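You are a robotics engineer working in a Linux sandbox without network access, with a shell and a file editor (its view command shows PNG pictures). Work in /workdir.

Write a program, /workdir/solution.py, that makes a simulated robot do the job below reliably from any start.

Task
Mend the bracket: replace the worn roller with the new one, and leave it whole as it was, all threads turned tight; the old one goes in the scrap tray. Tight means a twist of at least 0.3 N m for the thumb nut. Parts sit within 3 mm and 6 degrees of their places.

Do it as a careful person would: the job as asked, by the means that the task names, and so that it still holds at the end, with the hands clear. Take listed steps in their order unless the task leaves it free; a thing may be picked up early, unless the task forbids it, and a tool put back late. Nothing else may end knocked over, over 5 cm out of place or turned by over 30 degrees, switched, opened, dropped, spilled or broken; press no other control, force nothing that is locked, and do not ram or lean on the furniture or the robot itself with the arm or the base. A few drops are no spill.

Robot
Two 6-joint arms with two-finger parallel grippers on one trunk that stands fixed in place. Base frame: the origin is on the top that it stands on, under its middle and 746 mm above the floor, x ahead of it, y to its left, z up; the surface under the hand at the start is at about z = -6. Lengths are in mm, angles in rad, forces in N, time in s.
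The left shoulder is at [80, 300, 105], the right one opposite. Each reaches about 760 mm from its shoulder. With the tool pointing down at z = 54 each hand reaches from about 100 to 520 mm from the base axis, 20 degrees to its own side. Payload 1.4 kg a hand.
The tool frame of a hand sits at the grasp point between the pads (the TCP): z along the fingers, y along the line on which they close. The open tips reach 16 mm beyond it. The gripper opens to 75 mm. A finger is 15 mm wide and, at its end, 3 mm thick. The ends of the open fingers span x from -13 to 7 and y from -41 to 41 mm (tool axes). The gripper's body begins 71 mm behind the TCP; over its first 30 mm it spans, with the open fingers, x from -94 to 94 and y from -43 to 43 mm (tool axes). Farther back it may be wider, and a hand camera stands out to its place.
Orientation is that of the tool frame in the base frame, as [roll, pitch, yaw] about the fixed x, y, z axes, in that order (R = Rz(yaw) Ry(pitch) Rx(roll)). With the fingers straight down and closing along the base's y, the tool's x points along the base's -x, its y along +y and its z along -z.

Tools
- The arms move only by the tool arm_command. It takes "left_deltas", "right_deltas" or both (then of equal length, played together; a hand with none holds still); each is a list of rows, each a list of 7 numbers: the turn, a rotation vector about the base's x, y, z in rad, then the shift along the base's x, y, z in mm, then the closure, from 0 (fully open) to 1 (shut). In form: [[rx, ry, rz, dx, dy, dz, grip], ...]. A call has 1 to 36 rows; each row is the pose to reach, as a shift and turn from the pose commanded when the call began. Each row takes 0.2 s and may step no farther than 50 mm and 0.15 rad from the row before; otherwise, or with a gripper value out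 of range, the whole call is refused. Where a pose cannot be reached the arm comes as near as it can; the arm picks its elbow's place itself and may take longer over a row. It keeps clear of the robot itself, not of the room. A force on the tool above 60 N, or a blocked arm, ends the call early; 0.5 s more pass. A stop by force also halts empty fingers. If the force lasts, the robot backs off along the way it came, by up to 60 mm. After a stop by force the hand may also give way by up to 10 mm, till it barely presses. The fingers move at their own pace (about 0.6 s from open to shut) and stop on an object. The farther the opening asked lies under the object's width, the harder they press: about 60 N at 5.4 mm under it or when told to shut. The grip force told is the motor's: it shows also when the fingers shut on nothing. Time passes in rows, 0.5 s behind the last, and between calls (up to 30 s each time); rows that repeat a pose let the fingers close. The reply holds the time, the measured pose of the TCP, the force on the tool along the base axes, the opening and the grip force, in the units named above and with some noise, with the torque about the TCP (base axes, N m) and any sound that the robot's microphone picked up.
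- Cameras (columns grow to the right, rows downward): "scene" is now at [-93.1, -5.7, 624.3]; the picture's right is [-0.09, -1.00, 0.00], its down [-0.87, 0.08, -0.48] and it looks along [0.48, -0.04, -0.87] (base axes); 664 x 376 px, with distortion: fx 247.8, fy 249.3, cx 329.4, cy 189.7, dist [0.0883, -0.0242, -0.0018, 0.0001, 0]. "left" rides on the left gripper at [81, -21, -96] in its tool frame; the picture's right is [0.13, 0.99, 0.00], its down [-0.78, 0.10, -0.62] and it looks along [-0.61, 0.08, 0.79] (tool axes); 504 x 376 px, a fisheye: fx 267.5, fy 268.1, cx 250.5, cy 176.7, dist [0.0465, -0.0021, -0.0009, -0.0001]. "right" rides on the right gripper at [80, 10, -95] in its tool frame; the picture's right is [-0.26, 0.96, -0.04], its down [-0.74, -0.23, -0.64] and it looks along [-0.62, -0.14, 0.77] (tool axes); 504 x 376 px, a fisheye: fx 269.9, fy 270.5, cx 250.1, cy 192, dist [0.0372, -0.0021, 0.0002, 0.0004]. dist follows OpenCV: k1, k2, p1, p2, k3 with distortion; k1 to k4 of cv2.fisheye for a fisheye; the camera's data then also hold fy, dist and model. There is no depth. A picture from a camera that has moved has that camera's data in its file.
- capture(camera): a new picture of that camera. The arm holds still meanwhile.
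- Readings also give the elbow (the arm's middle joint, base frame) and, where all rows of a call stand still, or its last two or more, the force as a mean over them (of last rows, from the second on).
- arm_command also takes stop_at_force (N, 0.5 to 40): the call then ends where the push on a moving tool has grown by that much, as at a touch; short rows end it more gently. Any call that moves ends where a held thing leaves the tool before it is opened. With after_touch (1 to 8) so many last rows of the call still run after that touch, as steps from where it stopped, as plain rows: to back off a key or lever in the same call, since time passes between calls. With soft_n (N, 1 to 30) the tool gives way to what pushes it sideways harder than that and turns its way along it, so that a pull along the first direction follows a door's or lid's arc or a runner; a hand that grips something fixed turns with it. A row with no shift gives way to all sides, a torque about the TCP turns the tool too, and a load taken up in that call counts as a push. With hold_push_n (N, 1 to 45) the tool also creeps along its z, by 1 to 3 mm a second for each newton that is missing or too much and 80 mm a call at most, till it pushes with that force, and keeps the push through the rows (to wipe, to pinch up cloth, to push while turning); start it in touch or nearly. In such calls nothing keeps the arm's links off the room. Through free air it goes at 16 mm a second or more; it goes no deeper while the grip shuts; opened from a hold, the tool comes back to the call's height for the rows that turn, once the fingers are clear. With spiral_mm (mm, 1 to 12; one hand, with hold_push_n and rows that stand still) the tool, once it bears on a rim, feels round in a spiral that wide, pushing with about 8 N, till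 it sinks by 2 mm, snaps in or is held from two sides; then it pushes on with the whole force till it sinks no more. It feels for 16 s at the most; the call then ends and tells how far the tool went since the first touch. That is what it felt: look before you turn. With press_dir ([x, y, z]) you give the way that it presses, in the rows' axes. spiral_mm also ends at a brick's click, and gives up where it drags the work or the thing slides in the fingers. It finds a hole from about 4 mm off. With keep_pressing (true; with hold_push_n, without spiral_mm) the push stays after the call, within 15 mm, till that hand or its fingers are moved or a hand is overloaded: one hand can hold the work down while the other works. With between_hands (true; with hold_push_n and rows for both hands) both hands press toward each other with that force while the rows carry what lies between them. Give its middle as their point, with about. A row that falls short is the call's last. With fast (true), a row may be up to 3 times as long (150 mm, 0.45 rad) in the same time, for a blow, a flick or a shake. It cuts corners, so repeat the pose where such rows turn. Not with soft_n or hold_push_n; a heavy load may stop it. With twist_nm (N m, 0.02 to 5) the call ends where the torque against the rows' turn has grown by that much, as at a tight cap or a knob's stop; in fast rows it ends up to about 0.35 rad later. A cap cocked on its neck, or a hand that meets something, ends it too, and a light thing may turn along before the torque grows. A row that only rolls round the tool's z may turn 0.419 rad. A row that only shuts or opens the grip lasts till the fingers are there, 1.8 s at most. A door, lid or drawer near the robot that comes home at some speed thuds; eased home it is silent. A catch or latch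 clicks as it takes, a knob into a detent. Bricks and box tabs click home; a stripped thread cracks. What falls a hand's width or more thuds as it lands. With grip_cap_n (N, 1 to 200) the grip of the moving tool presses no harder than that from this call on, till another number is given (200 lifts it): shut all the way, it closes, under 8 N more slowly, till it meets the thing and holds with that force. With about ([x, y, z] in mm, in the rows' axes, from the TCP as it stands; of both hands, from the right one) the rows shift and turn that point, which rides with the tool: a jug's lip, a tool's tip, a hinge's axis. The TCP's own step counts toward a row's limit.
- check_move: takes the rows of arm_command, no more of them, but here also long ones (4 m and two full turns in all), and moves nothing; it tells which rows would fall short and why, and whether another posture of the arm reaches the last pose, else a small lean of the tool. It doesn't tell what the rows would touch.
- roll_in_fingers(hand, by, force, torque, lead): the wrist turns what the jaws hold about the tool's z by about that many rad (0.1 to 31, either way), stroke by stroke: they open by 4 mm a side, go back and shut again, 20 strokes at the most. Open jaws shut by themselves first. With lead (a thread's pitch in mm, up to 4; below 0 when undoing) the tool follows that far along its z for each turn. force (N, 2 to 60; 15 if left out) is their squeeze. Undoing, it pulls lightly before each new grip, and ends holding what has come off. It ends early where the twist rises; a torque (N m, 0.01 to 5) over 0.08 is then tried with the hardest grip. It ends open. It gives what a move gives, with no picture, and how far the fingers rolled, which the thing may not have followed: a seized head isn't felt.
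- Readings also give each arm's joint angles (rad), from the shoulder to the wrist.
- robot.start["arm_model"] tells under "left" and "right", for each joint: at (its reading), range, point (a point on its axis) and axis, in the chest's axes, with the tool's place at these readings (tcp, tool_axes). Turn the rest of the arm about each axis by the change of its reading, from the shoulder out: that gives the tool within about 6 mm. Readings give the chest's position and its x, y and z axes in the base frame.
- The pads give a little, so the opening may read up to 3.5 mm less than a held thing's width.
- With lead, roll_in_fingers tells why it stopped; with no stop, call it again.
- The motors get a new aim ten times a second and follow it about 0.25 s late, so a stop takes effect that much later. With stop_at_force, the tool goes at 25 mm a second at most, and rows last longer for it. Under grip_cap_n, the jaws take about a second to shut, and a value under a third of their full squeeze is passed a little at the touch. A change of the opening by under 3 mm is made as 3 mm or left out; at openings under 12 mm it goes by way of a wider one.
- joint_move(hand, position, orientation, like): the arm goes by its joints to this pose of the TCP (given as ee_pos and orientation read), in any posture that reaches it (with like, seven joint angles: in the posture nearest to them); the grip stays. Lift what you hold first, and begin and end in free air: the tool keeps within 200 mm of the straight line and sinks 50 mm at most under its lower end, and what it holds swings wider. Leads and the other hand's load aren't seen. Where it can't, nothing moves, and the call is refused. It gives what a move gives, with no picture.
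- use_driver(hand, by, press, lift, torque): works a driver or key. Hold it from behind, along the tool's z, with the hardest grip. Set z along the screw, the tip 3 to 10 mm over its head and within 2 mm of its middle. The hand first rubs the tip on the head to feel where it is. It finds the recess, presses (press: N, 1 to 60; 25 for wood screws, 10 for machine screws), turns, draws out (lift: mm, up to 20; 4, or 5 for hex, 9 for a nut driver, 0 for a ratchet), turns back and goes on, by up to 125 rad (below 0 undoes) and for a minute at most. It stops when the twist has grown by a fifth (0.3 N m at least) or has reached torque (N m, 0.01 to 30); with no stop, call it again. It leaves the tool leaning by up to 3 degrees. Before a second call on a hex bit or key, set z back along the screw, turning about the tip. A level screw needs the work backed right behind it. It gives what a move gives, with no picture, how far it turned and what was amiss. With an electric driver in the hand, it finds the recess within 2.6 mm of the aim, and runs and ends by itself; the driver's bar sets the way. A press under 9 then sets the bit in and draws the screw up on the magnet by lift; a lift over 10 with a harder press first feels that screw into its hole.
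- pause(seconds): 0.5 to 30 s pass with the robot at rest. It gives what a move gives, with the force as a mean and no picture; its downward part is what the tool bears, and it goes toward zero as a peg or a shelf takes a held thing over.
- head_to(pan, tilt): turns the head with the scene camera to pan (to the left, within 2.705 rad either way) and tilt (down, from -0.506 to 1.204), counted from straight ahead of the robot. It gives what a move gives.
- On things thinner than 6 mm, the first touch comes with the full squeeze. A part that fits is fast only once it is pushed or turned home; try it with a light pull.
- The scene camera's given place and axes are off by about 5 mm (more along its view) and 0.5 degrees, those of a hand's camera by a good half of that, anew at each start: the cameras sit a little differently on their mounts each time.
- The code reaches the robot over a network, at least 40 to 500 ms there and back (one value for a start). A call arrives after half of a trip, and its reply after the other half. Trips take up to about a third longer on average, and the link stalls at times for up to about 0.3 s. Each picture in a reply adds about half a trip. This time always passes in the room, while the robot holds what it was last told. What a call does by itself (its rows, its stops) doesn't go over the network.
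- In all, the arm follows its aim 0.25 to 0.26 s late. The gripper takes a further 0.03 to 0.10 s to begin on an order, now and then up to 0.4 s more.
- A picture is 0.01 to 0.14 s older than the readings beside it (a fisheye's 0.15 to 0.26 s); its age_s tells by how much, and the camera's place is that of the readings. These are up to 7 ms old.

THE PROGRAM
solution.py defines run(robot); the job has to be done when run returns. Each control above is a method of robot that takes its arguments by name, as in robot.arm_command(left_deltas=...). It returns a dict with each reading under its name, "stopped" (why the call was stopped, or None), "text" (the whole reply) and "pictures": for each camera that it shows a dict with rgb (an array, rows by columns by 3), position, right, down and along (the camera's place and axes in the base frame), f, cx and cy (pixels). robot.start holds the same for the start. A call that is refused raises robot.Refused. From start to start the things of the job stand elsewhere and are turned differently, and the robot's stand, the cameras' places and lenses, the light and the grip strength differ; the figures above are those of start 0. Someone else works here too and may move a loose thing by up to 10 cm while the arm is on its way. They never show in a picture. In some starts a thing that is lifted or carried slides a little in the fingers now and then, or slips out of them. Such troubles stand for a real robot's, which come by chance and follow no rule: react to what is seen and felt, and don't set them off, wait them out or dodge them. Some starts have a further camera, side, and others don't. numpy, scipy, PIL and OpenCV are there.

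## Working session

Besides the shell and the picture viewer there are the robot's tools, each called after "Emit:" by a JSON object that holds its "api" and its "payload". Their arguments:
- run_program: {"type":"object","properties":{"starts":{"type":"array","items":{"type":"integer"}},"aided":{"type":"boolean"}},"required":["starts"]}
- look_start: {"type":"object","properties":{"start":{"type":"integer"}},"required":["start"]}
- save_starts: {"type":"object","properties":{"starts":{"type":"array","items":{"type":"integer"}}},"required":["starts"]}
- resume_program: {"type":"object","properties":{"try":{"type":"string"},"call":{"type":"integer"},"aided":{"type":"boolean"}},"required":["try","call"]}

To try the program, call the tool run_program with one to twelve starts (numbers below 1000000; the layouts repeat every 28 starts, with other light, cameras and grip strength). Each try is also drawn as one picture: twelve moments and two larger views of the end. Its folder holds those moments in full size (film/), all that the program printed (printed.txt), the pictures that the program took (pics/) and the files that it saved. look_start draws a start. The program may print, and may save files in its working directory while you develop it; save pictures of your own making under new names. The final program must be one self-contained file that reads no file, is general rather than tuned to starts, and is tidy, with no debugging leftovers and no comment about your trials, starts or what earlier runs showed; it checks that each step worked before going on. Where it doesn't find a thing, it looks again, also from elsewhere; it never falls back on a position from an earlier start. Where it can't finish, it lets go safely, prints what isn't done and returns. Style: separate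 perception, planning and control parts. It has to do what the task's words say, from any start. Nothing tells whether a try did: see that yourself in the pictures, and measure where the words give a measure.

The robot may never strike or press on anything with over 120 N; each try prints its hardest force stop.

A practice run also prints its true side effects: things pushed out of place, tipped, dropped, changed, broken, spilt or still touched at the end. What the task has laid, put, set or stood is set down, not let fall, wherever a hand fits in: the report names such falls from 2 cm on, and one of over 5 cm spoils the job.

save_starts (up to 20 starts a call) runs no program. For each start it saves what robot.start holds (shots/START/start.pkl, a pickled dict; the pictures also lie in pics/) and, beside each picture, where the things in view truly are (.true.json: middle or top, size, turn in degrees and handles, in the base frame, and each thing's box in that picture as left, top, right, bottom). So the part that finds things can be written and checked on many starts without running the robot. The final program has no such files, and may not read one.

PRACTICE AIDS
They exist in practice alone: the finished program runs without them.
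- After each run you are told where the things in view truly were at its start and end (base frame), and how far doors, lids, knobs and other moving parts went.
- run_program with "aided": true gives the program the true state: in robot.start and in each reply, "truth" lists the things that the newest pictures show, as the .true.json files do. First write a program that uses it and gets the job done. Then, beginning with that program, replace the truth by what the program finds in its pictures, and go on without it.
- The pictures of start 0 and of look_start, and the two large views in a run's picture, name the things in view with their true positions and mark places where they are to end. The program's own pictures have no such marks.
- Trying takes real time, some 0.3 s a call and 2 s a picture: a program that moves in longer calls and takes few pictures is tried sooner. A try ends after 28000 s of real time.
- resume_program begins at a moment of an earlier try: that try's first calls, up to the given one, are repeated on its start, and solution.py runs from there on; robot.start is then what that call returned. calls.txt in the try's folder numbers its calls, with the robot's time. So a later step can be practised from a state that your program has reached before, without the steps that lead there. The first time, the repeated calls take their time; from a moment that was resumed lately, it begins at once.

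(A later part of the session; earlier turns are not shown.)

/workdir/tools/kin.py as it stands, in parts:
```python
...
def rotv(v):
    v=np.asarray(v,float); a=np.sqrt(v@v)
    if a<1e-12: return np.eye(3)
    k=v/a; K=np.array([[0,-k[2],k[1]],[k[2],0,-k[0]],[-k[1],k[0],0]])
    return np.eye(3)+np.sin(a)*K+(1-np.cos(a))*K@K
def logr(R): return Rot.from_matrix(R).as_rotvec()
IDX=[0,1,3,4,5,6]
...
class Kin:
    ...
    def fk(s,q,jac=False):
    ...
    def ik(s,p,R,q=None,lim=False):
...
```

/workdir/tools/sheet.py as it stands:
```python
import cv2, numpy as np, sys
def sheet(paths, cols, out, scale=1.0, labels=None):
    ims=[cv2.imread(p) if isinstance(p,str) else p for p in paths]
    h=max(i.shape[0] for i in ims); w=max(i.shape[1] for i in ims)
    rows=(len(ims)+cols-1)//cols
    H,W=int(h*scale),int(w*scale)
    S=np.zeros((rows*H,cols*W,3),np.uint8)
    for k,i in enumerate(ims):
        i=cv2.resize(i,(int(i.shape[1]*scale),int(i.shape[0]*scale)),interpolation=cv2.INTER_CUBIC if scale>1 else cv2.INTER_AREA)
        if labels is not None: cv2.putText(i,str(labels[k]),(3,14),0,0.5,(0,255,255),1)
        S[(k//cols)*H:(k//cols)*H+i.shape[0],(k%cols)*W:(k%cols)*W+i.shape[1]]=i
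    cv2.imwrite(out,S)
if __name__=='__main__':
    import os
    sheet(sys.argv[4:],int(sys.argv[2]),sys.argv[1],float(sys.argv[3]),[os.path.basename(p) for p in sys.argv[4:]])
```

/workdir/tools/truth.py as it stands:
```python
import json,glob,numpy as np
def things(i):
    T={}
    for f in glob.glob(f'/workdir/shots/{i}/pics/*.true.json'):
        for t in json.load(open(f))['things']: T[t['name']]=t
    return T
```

```bash
cd /workdir; cat > tools/kinerr.py <<'EOF'
from geo1 import *
from kin import *
from scipy.optimize import least_squares
V,g=pickle.load(open('view/V2.pkl','rb'))
np.set_printoptions(precision=1,suppress=True,linewidth=200)
for nn in (0,4,12,25):
    st,_=pickle.load(open(f'runs/004_start{nn}/log.pkl','rb')); K=Kin(st,'right'); W=[v for v in V if v['run']==nn]; D=[];Q=[]
    for v in W:
        C=v['C'].copy(); C[:3,3]*=v['sc']; T=v['B']@C@inv(v['M']); q=np.array(v['r']['right_joint angles'])[IDX]
        qr,_=K.ik(v['tool'][:3,3],v['tool'][:3,:3],q); qt,_=K.ik(T[:3,3],T[:3,:3],qr); v['qr']=qr; D.append(qt-qr); Q.append(qr)
        if nn==0 and (v['k']%2==0 or v['k']>24): print(v['k'],(qr*57.3).round(0),(qt-qr)*1000,T[:3,3]-v['tool'][:3,3],logr(T[:3,:3]@v['tool'][:3,:3].T)*57.3)
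    D=np.array(D)*1000; print(nn,'small',D[:19].mean(0),D[:19].std(0),'tour',D[20:].mean(0),D[20:].std(0))
pickle.dump((V,g),open('view/V2.pkl','wb'))
EOF
python3 tools/kinerr.py
```

```text
0 [36. 15. 84. 82. 90.  0.] [ 24.6   2.4  -7.2  -2.5  43.5 -36.2] [2.8 0.2 0.9] [-1.8 -1.8  3.5]
6 [36. 15. 84. 82. 90. -0.] [ 25.8   1.   -6.1  -2.7  43.2 -36.4] [2.4 0.4 1.1] [-1.7 -1.8  3.6]
8 [36. 16. 82. 82. 90. -0.] [ 26.7   1.8  -6.5  -3.4  43.1 -36. ] [2.4 0.8 0.9] [-1.7 -1.8  3.6]
10 [36. 15. 83. 82. 90. -0.] [ 22.3   2.8  -6.8  -3.6  43.4 -36.9] [ 3.4 -0.2  0.7] [-1.8 -1.8  3.4]
12 [36. 15. 83. 82. 90.  0.] [ 25.    1.   -5.9  -3.4  43.  -36.3] [2.6 0.3 1. ] [-1.7 -1.8  3.5]
14 [37. 16. 82. 82. 90.  1.] [ 21.4   2.1  -7.4  -2.5  43.2 -37.3] [ 3.3 -0.5  1. ] [-1.7 -1.8  3.4]
16 [36. 15. 83. 82. 90.  0.] [ 26.5   1.6  -6.1  -3.6  43.3 -36.5] [2.5 0.7 0.9] [-1.7 -1.8  3.6]
18 [36. 15. 83. 82. 90. -0.] [ 22.2   1.9  -6.9  -3.   43.  -36.8] [ 3.2 -0.3  1. ] [-1.7 -1.8  3.4]
20 [36. 15. 81. 83. 90. -0.] [ 23.7   1.6  -6.5  -3.4  43.1 -36.3] [2.9 0.  1. ] [-1.7 -1.8  3.4]
22 [36. 15. 83. 82. 90. -0.] [ 22.7   1.2  -6.1  -2.9  43.1 -36.4] [ 2.9 -0.3  1. ] [-1.7 -1.8  3.4]
24 [36. 15. 83. 82. 90. -0.] [ 22.7   1.7  -6.2  -3.9  43.4 -36.8] [ 3.2 -0.2  0.8] [-1.7 -1.8  3.4]
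25 [ 51.   4.  91.  72.  92. -54.] [ 26.5   4.8  -5.7  -1.3  50.9 -36.9] [2.9 2.4 2.8] [-2.1 -2.6  2.9]
26 [ 31.   6.  88.  84.  90. -77.] [ 26.4  -5.2   0.3  -6.8  40.8 -35.7] [3.  2.6 3.3] [-1.7 -1.8  3.5]
27 [ 32.   8.  90.  80.  90. -37.] [ 24.3  -1.4  -3.3  -4.1  41.4 -35.2] [3.4 0.7 2.3] [-1.8 -1.7  3.3]
28 [22.  7. 86. 84. 90. -4.] [ 25.9  -4.9  -0.7  -4.7  37.9 -37.8] [ 1.6 -0.5  1.5] [-1.9 -1.4  3.5]
29 [50. 12. 79. 87. 90. -4.] [ 26.8   6.3 -11.3  -0.5  46.7 -34.6] [3.1 1.3 1.1] [-1.5 -2.3  3.4]
30 [25. 15. 82. 82. 90.  7.] [ 25.1  -4.3  -1.6  -4.4  40.6 -36.8] [ 1.3 -0.3  1.4] [-1.9 -1.5  3.5]
31 [36.  9. 87. 81. 90. 49.] [ 24.3   0.7  -3.6  -4.5  44.3 -37.4] [ 0.8 -1.1 -0.8] [-1.9 -1.9  3.4]
32 [19. 14. 83. 81. 90. 57.] [ 25.3  -3.4  -3.   -3.2  39.3 -38.2] [-1.1  0.2  0.3] [-2.  -1.3  3.6]
33 [48. 21. 71. 87. 90. -2.] [ 22.4   6.8 -11.2  -0.8  45.8 -36.7] [3.4 0.9 0.6] [-1.6 -2.2  3.3]
34 [15.  4. 90. 80. 90. 24.] [ 26.6  -9.1   4.5  -6.6  40.2 -35.4] [-0.5 -1.1  0.5] [-2.2 -1.3  3.3]
35 [ 19.  19.  75.  84.  90. -42.] [ 20.3  -4.4  -1.4  -4.4  37.1 -39. ] [3.  0.3 2.9] [-1.9 -1.3  3.3]
36 [ 35.  14.  81.  83.  90. -13.] [ 23.2  -0.3  -4.5  -3.9  42.3 -36.4] [3.  0.1 1.5] [-1.8 -1.8  3.3]
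37 [ 28.  -9. 104.  78.  88.  69.] [ 31.1  -3.3   0.3  -6.5  44.2 -34.6] [-0.9 -0.8 -1.3] [-2.2 -1.8  3.4]
38 [20.  3. 95. 81. 90. 85.] [ 29.2  -6.2   1.6  -6.4  39.7 -35.1] [-2.2  0.8 -0.4] [-2.  -1.4  3.6]
39 [ 9. -0. 97. 82. 90. 53.] [ 29.3  -9.    3.4  -6.6  38.6 -33.3] [-1.6 -0.4 -0.1] [-2.1 -1.   3.5]
40 [11. 10. 86. 77. 90. 23.] [ 19.9 -10.4   3.   -3.1  36.1 -40.2] [-0.9 -1.8  1.7] [-2.2 -1.   3.1]
41 [32. 13. 86. 80. 90.  6.] [ 23.3  -1.9  -2.8  -4.2  41.5 -36.7] [ 2.1 -0.7  1. ] [-1.8 -1.7  3.4]
42 [ 51.  18.  74.  86.  90. -18.] [ 22.1   6.6  -9.6  -2.4  45.2 -37.2] [3.9 1.6 0.9] [-1.4 -2.3  3.3]
43 [ 39.   9.  86.  83.  90. -42.] [ 26.8   0.5  -4.   -4.2  43.7 -35.5] [3.3 1.9 2.3] [-1.7 -2.   3.5]
44 [19. 15. 78. 85. 90. 12.] [ 24.   -7.4   1.   -5.2  38.3 -37.6] [ 0.4 -0.7  1.5] [-1.9 -1.3  3.4]
45 [40.  7. 90. 81. 90. 87.] [ 23.4   0.2  -2.3  -5.8  44.5 -38. ] [-0.3 -0.7 -1.3] [-1.7 -2.   3.4]
46 [36. 13. 82. 83. 90. 82.] [ 27.3   0.2  -4.8  -3.   44.1 -37.2] [-1.6  0.6 -0.7] [-1.9 -1.9  3.6]
47 [20.  8. 88. 83. 90. 41.] [ 27.9  -4.8   0.1  -5.5  41.  -34.7] [-0.5 -0.4  0.1] [-2.1 -1.3  3.5]
48 [ 18.  -5. 105.  79.  90.  67.] [ 29.1  -6.9   3.4  -7.4  39.8 -33.6] [-1.5 -0.8 -0.9] [-2.  -1.3  3.5]
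49 [41. 14. 83. 79. 89. 56.] [ 21.6   2.   -5.2  -3.6  44.6 -40. ] [ 1.  -1.1 -1. ] [-1.8 -2.   3.4]
50 [ 17.  -2. 100.  80.  90.  87.] [ 29.7  -7.8   4.   -7.3  39.6 -34.2] [-2.4  0.5 -0.7] [-2.  -1.3  3.6]
51 [39.  6. 94. 78. 90. 80.] [ 23.4   0.8  -3.5  -5.3  43.2 -38.8] [-0.  -0.7 -1.1] [-1.7 -2.   3.5]
52 [21.  9. 85. 83. 90. 23.] [ 26.6  -6.4   0.6  -4.9  40.7 -36. ] [ 0.  -0.7  0.9] [-2.1 -1.5  3.4]
53 [20. 11. 86. 81. 90. 13.] [ 25.3  -6.   -0.6  -4.5  37.9 -37.9] [ 0.6 -0.4  1.4] [-1.9 -1.4  3.5]
54 [30. 12. 82. 84. 90.  9.] [ 24.1  -1.3  -4.3  -3.6  41.3 -36.4] [ 1.9 -0.6  1. ] [-1.8 -1.7  3.4]
0 small [ 24.    1.9  -6.9  -3.   43.2 -36.5] [1.7 0.6 0.7 0.6 0.2 0.3] tour [ 25.4  -2.5  -2.   -4.5  41.7 -36.6] [2.8 4.7 4.1 1.8 3.2 1.7]
4 small [  4.7  35.  -35.5  41.1  40.8 -56.8] [2.  0.6 0.5 0.8 0.3 0.7] tour [  2.4  31.2 -27.4  40.1  40.4 -60.1] [8.3 3.4 7.8 3.9 1.8 7.3]
12 small [  7.   24.6 -32.6  33.6  32.5 -11.1] [2.1 0.7 0.7 0.5 0.3 0.7] tour [  6.3  21.  -25.9  32.3  31.3 -13.1] [5.1 3.5 7.4 2.4 3.  5. ]
25 small [ -1.3  13.  -13.1  21.1  18.   -2.1] [2.1 0.6 0.8 0.8 0.3 0.7] tour [-0.1 10.3 -8.1 20.3 18.2 -2.6] [3.4 2.2 3.1 2.8 4.  2.4]
```

```bash
cd /workdir; cat > tools/kinerr2.py <<'EOF'
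from geo1 import *
from kin import *
from scipy.optimize import least_squares
V,g=pickle.load(open('view/V2.pkl','rb'))
np.set_printoptions(precision=2,suppress=True,linewidth=200)
def D6(x):
    D=np.eye(4); D[:3,:3]=rotv(x[3:]); D[:3,3]=x[:3]; return D
def torques(K,q):
    p,R,J,P=K.fk(q,True); A=J[3:].T
    m=[(1,1.2,(P[1]+P[2])/2),(2,0.9,(P[2]+P[3])/2),(3,.5,P[3]),(4,.4,P[4]),(5,.8,P[5]+R[:,2]*40)]
    return np.array([sum(w*np.cross(c-P[i],[0,0,-9.81e-3])@A[i] for j,w,c in m if j>=i) for i in range(6)])
for nn in (0,4,12,25):
    st,log=pickle.load(open(f'runs/004_start{nn}/log.pkl','rb')); K=Kin(st,'right'); W=[v for v in V if v['run']==nn]
    cm=[log[i-1][2] for i,l in enumerate(log) if l[0]=='cap']
    for v in W: v['tau']=torques(K,v['qr']); v['lag']=K.ik(*cm[v['k']],v['qr'])[0]-v['qr']
    W2=[W[0]]+W[20:]
    def resid(p,W):
        out=[]
        for v in W:
            C=v['C'].copy(); C[:3,3]*=v['sc']*(1+p[18]); T=v['B']@D6(p[6:12])@C@inv(D6(p[12:18])@v['M'])
            pp,R=K.fk(v['qr']+p[:6]+p[19:25]*v['tau']); out.append(np.r_[T[:3,3]-pp,logr(T[:3,:3]@R.T)*200])
        return np.array(out)
    for name,tilt,comp,bp in (('off',1e-5,1e-6,.3),('off+comp',1e-5,.01,.3),('+shift',1e-5,.01,30),('+tilt',.03,.01,30)):
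        sg=np.r_[[.05]*6,bp,bp,bp,tilt,tilt,.005*bp/.3,.3,.3,.3,.003,.003,.003,.003,[comp]*6]
        o=least_squares(lambda p:np.r_[resid(p*sg,W2).ravel()/.3,p],np.zeros(25)); p=o.x*sg
        print(nn,name,resid(p,W2).std(0),'off',p[:6]*1000,'B',p[6:9],p[9:12]*1000,'comp',p[19:]*1000,'s',round(p[18],4),'M',p[12:15],p[15:18]*1000)
    r=resid(p,W); dq=np.array([np.linalg.solve(K.fk(v['qr'],True)[2],x/[1,1,1,200,200,200]) for v,x in zip(W,r)])*1000
    print('dq std',dq[20:].std(0),dq[:20].std(0)); print(np.c_[dq[:,0],[v['lag'][0]*1000 for v in W],np.r_[0,np.diff([v['qr'][0] for v in W])]*1000].T.round(0)[:,15:45])
EOF
python3 tools/kinerr2.py
```

```text
0 off [0.34 0.46 0.5  0.7  0.15 0.33] off [ 25.32  -4.13  -3.03  -2.52  41.61 -49.45] B [ 0.46 -0.82 -0.05] [-0.    0.   13.02] comp [0. 0. 0. 0. 0. 0.] s 0.0046 M [ 0.46  0.03 -0.35] [-0.82  0.6  -0.15]
0 off+comp [0.3  0.44 0.5  0.67 0.17 0.33] off [ 25.24  -8.45 -27.03  -4.17  41.45 -49.36] B [ 0.5  -0.94 -0.1 ] [-0.    0.   12.83] comp [-0.    0.55  4.41  8.84 -1.47 -0.  ] s 0.0043 M [ 0.44  0.03 -0.12] [-0.54  0.55 -0.13]
0 +shift [0.27 0.43 0.48 0.66 0.18 0.33] off [  4.97 -17.48  -7.32  -6.96  41.23 -49.13] B [ 6.51 -0.49  0.23] [-0.    0.   -7.54] comp [ 0.    0.97  2.42 10.31 -0.97 -0.  ] s 0.001 M [ 0.08  0.05 -0.02] [-0.32  0.32 -0.25]
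0 +tilt [0.24 0.37 0.21 0.19 0.12 0.33] off [  3.04  -3.85  17.48  -9.41  32.64 -52.1 ] B [ 5.04 -3.55 -3.75] [-16.1    4.68  -5.97] comp [ 0.    0.54 -0.91 10.47 -0.45  0.  ] s -0.0001 M [-0.03  0.04 -0.05] [ 0.16 -0.71 -0.35]
dq std [1.65 0.98 1.3  0.93 1.03 1.51] [1.7  0.54 0.73 0.61 0.18 0.31]
[[  -0.   -0.   -1.   -1.   -1.    1.    0.   -1.   -0.    2.    1.   -1.    1.   -0.    0.   -3.   -1.    0.    2.    2.   -4.   -1.   -1.    1.   -0.   -2.    3.    2.    0.   -2.]
 [   4.    4.    3.    3.    3.    1.    1.    1.   -5.    3.   -1.    4.    1.    2.    1.    1.    0.    3.   -3.   -3.    1.    1.    1.   -1.   -1.    0.    1.   -2.   -2.    4.]
 [  -1.    0.    1.    0.    0.  255. -345.   24. -176.  484. -432.  199. -299.  503. -584.   81.  273. -116. -149. -188.   31.  361.  343. -213. -355.  375.  -77. -283.  -31.  403.]]
4 off [0.6  0.58 0.9  0.5  0.25 0.52] off [  4.01  15.39 -18.14  47.56  40.   -45.02] B [-0.54 -5.1  -0.54] [  0.     0.   -12.77] comp [-0. -0.  0.  0. -0.  0.] s 0.015 M [ 1.25  0.16 -1.22] [ 0.16 -1.01 -0.7 ]
4 off+comp [0.59 0.6  0.78 0.49 0.33 0.52] off [  3.85  30.51 -58.55  50.75  39.89 -43.53] B [-0.51 -4.4  -0.46] [  0.     0.   -14.28] comp [-0.   -1.91  5.86  4.91  3.69  0.  ] s 0.0174 M [ 1.55  0.18 -0.87] [ 0.34 -0.75 -0.85]
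4 +shift [0.37 0.37 0.66 0.49 0.26 0.52] off [  0.81  -5.47  47.13  29.    40.07 -45.78] B [  0.15 -10.52  -1.47] [ -0.     0.   -16.51] comp [-0.   -0.42 -4.78 13.91  3.04  0.  ] s 0.001 M [-0.54 -0.15 -0.26] [ 0.13 -1.17  0.6 ]
4 +tilt [0.35 0.37 0.25 0.18 0.22 0.5 ] off [ -1.16  -2.91 -12.98  37.42  29.23 -50.55] B [ -2.53 -10.87  -1.89] [ -5.67  10.28 -13.51] comp [ 0.    0.44  4.34 11.34  0.29  0.  ] s 0.0033 M [-0.26 -0.15 -0.11] [ 1.57 -2.04  0.51]
dq std [1.84 1.56 2.08 1.68 0.95 1.83] [1.85 0.58 0.57 0.89 0.31 0.58]
[[  -2.   -0.   -2.    0.   -0.    4.   -0.   -2.   -1.   -0.    1.    3.   -2.    4.   -0.    1.   -2.    1.   -2.   -1.   -3.   -1.   -1.   -0.    2.   -2.   -2.    3.    2.    3.]
 [   1.    3.    0.    2.    2.    3.    0.   -2.    3.    5.    5.   -0.   -1.   -4.   -4.    1.    3.    0.   -0.   -5.   -2.    5.    3.   -1.   -4.   -0.    5.   -2.   -2.    0.]
 [   2.   -2.    3.   -2.    0. -125.  -49.  111.  201.   40.  173.  -98.  117.  -73. -332. -184.  695. -351.  221. -649.   42.  500.  300.    2. -620.  327.  122.  -78. -244.  -90.]]
12 off [0.5  0.58 0.69 0.66 0.34 0.48] off [  6.39   9.32 -14.76  34.16  34.17   2.04] B [-0.01 -3.95 -0.51] [ -0.     0.   -12.99] comp [ 0. -0.  0.  0.  0.  0.] s 0.0087 M [ 0.76  0.44 -0.93] [-2.61 -2.47 -1.96]
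12 off+comp [0.51 0.56 0.56 0.68 0.28 0.48] off [   6.21   19.31 -115.52   41.01   33.64    1.73] B [-0.04 -3.08 -0.35] [ -0.     0.   -12.79] comp [ 0.   -0.77 16.19  0.18 -1.5   0.  ] s 0.0119 M [ 1.12  0.46 -0.47] [-1.9  -2.2  -2.02]
12 +shift [0.31 0.48 0.51 0.66 0.28 0.48] off [  1.5   -7.93 -28.97  30.2   34.23   2.27] B [ 1.87 -7.7   1.01] [ -0.     0.   -19.74] comp [-0.    0.23  5.9   7.38  0.19  0.  ] s -0.0005 M [-0.22  0.07 -0.04] [-2.4  -2.67 -0.34]
12 +tilt [0.29 0.45 0.18 0.21 0.22 0.46] off [-0.15  1.29 -6.65 28.76 25.68 -1.31] B [-0.05 -9.48 -2.45] [-12.     6.73 -17.49] comp [-0.    0.39  2.19 10.75  2.98  0.  ] s -0.0001 M [-0.1   0.08 -0.03] [-0.87 -3.37 -0.42]
dq std [1.79 1.74 2.18 1.75 0.89 1.48] [2.04 0.67 0.69 0.65 0.28 0.63]
[[  -2.   -2.   -2.   -2.   -3.    2.    1.   -2.   -1.   -1.    2.   -2.    3.   -1.    2.   -2.   -2.   -0.    2.    4.   -1.    1.   -2.   -1.   -2.    2.    2.   -1.    1.   -1.]
 [   3.    4.    4.    3.    2.    0.    0.    4.    2.    3.    3.    6.    1.    1.   -3.    1.    0.    2.    1.   -1.    1.   -0.    3.    3.    2.   -3.    1.    3.   -1.    5.]
 [   0.   -0.    0.    1.    0.   50.  -86.   59.  402.  118. -623.  342.  -11. -531.  -39.  337.  231.  206.   85.  -21. -664.  -82.  108.  -59.  437. -157. -230.  477. -531.  164.]]
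25 off [0.46 0.54 0.42 0.9  0.35 0.48] off [ -0.38   3.34 -11.59  29.98  19.02   1.37] B [ 0.47 -2.09  0.  ] [-0.    0.   -3.15] comp [-0.  0.  0.  0.  0.  0.] s 0.0121 M [ 0.8   0.23 -0.61] [-1.31  0.9  -0.95]
25 off+comp [0.33 0.5  0.43 0.88 0.29 0.48] off [ -0.43  -2.21 -65.44  30.53  19.21   1.99] B [ 0.47 -2.14 -0.11] [-0.    0.   -3.57] comp [ 0.    1.05  9.37  6.72 -2.43  0.  ] s 0.0126 M [ 0.8   0.28 -0.1 ] [-1.57  0.78 -1.2 ]
25 +shift [0.26 0.43 0.38 0.85 0.33 0.48] off [ -0.06 -22.35 -12.31  20.97  19.29   4.13] B [ 1.23 -5.55  0.06] [-0.    0.   -5.93] comp [ 0.    1.99  4.05 11.97 -0.66  0.  ] s 0.0027 M [-0.4   0.16  0.03] [-1.46  0.54 -0.62]
25 +tilt [0.25 0.41 0.29 0.3  0.33 0.47] off [-1.22 -3.41  3.68 22.1  12.29  0.32] B [ 0.16 -8.76 -3.38] [-18.72   1.95  -3.05] comp [ 0.    1.33  1.43 14.    0.74  0.  ] s 0.0018 M [-0.44  0.15  0.02] [-0.72 -1.81 -0.65]
dq std [2.37 1.84 2.11 2.02 1.46 1.38] [2.04 0.58 0.83 0.84 0.19 0.64]
[[  -1.   -2.   -1.   -2.   -2.   -4.   -2.    1.   -1.    4.    1.   -4.    1.   -3.   -2.    0.    2.   -1.    3.    2.    0.   -2.   -1.    1.    1.    2.    3.   -2.   -2.    0.]
 [   4.    3.    4.    2.    3.   -1.   -5.   -5.    5.    0.   -6.    3.   -2.    3.    5.   -0.    2.    1.   -3.    2.   -2.    1.    1.   -7.   -6.   -2.   -5.    2.    2.    3.]
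 [   0.    1.   -1.    1.   -1.   74.  339. -379.  153.  286. -582.   65.   20.   31.  260. -297.  231.   78. -171.  -15. -270.  375.   60. -261.   -8. -245. -101.  141.  602.    9.]]
```

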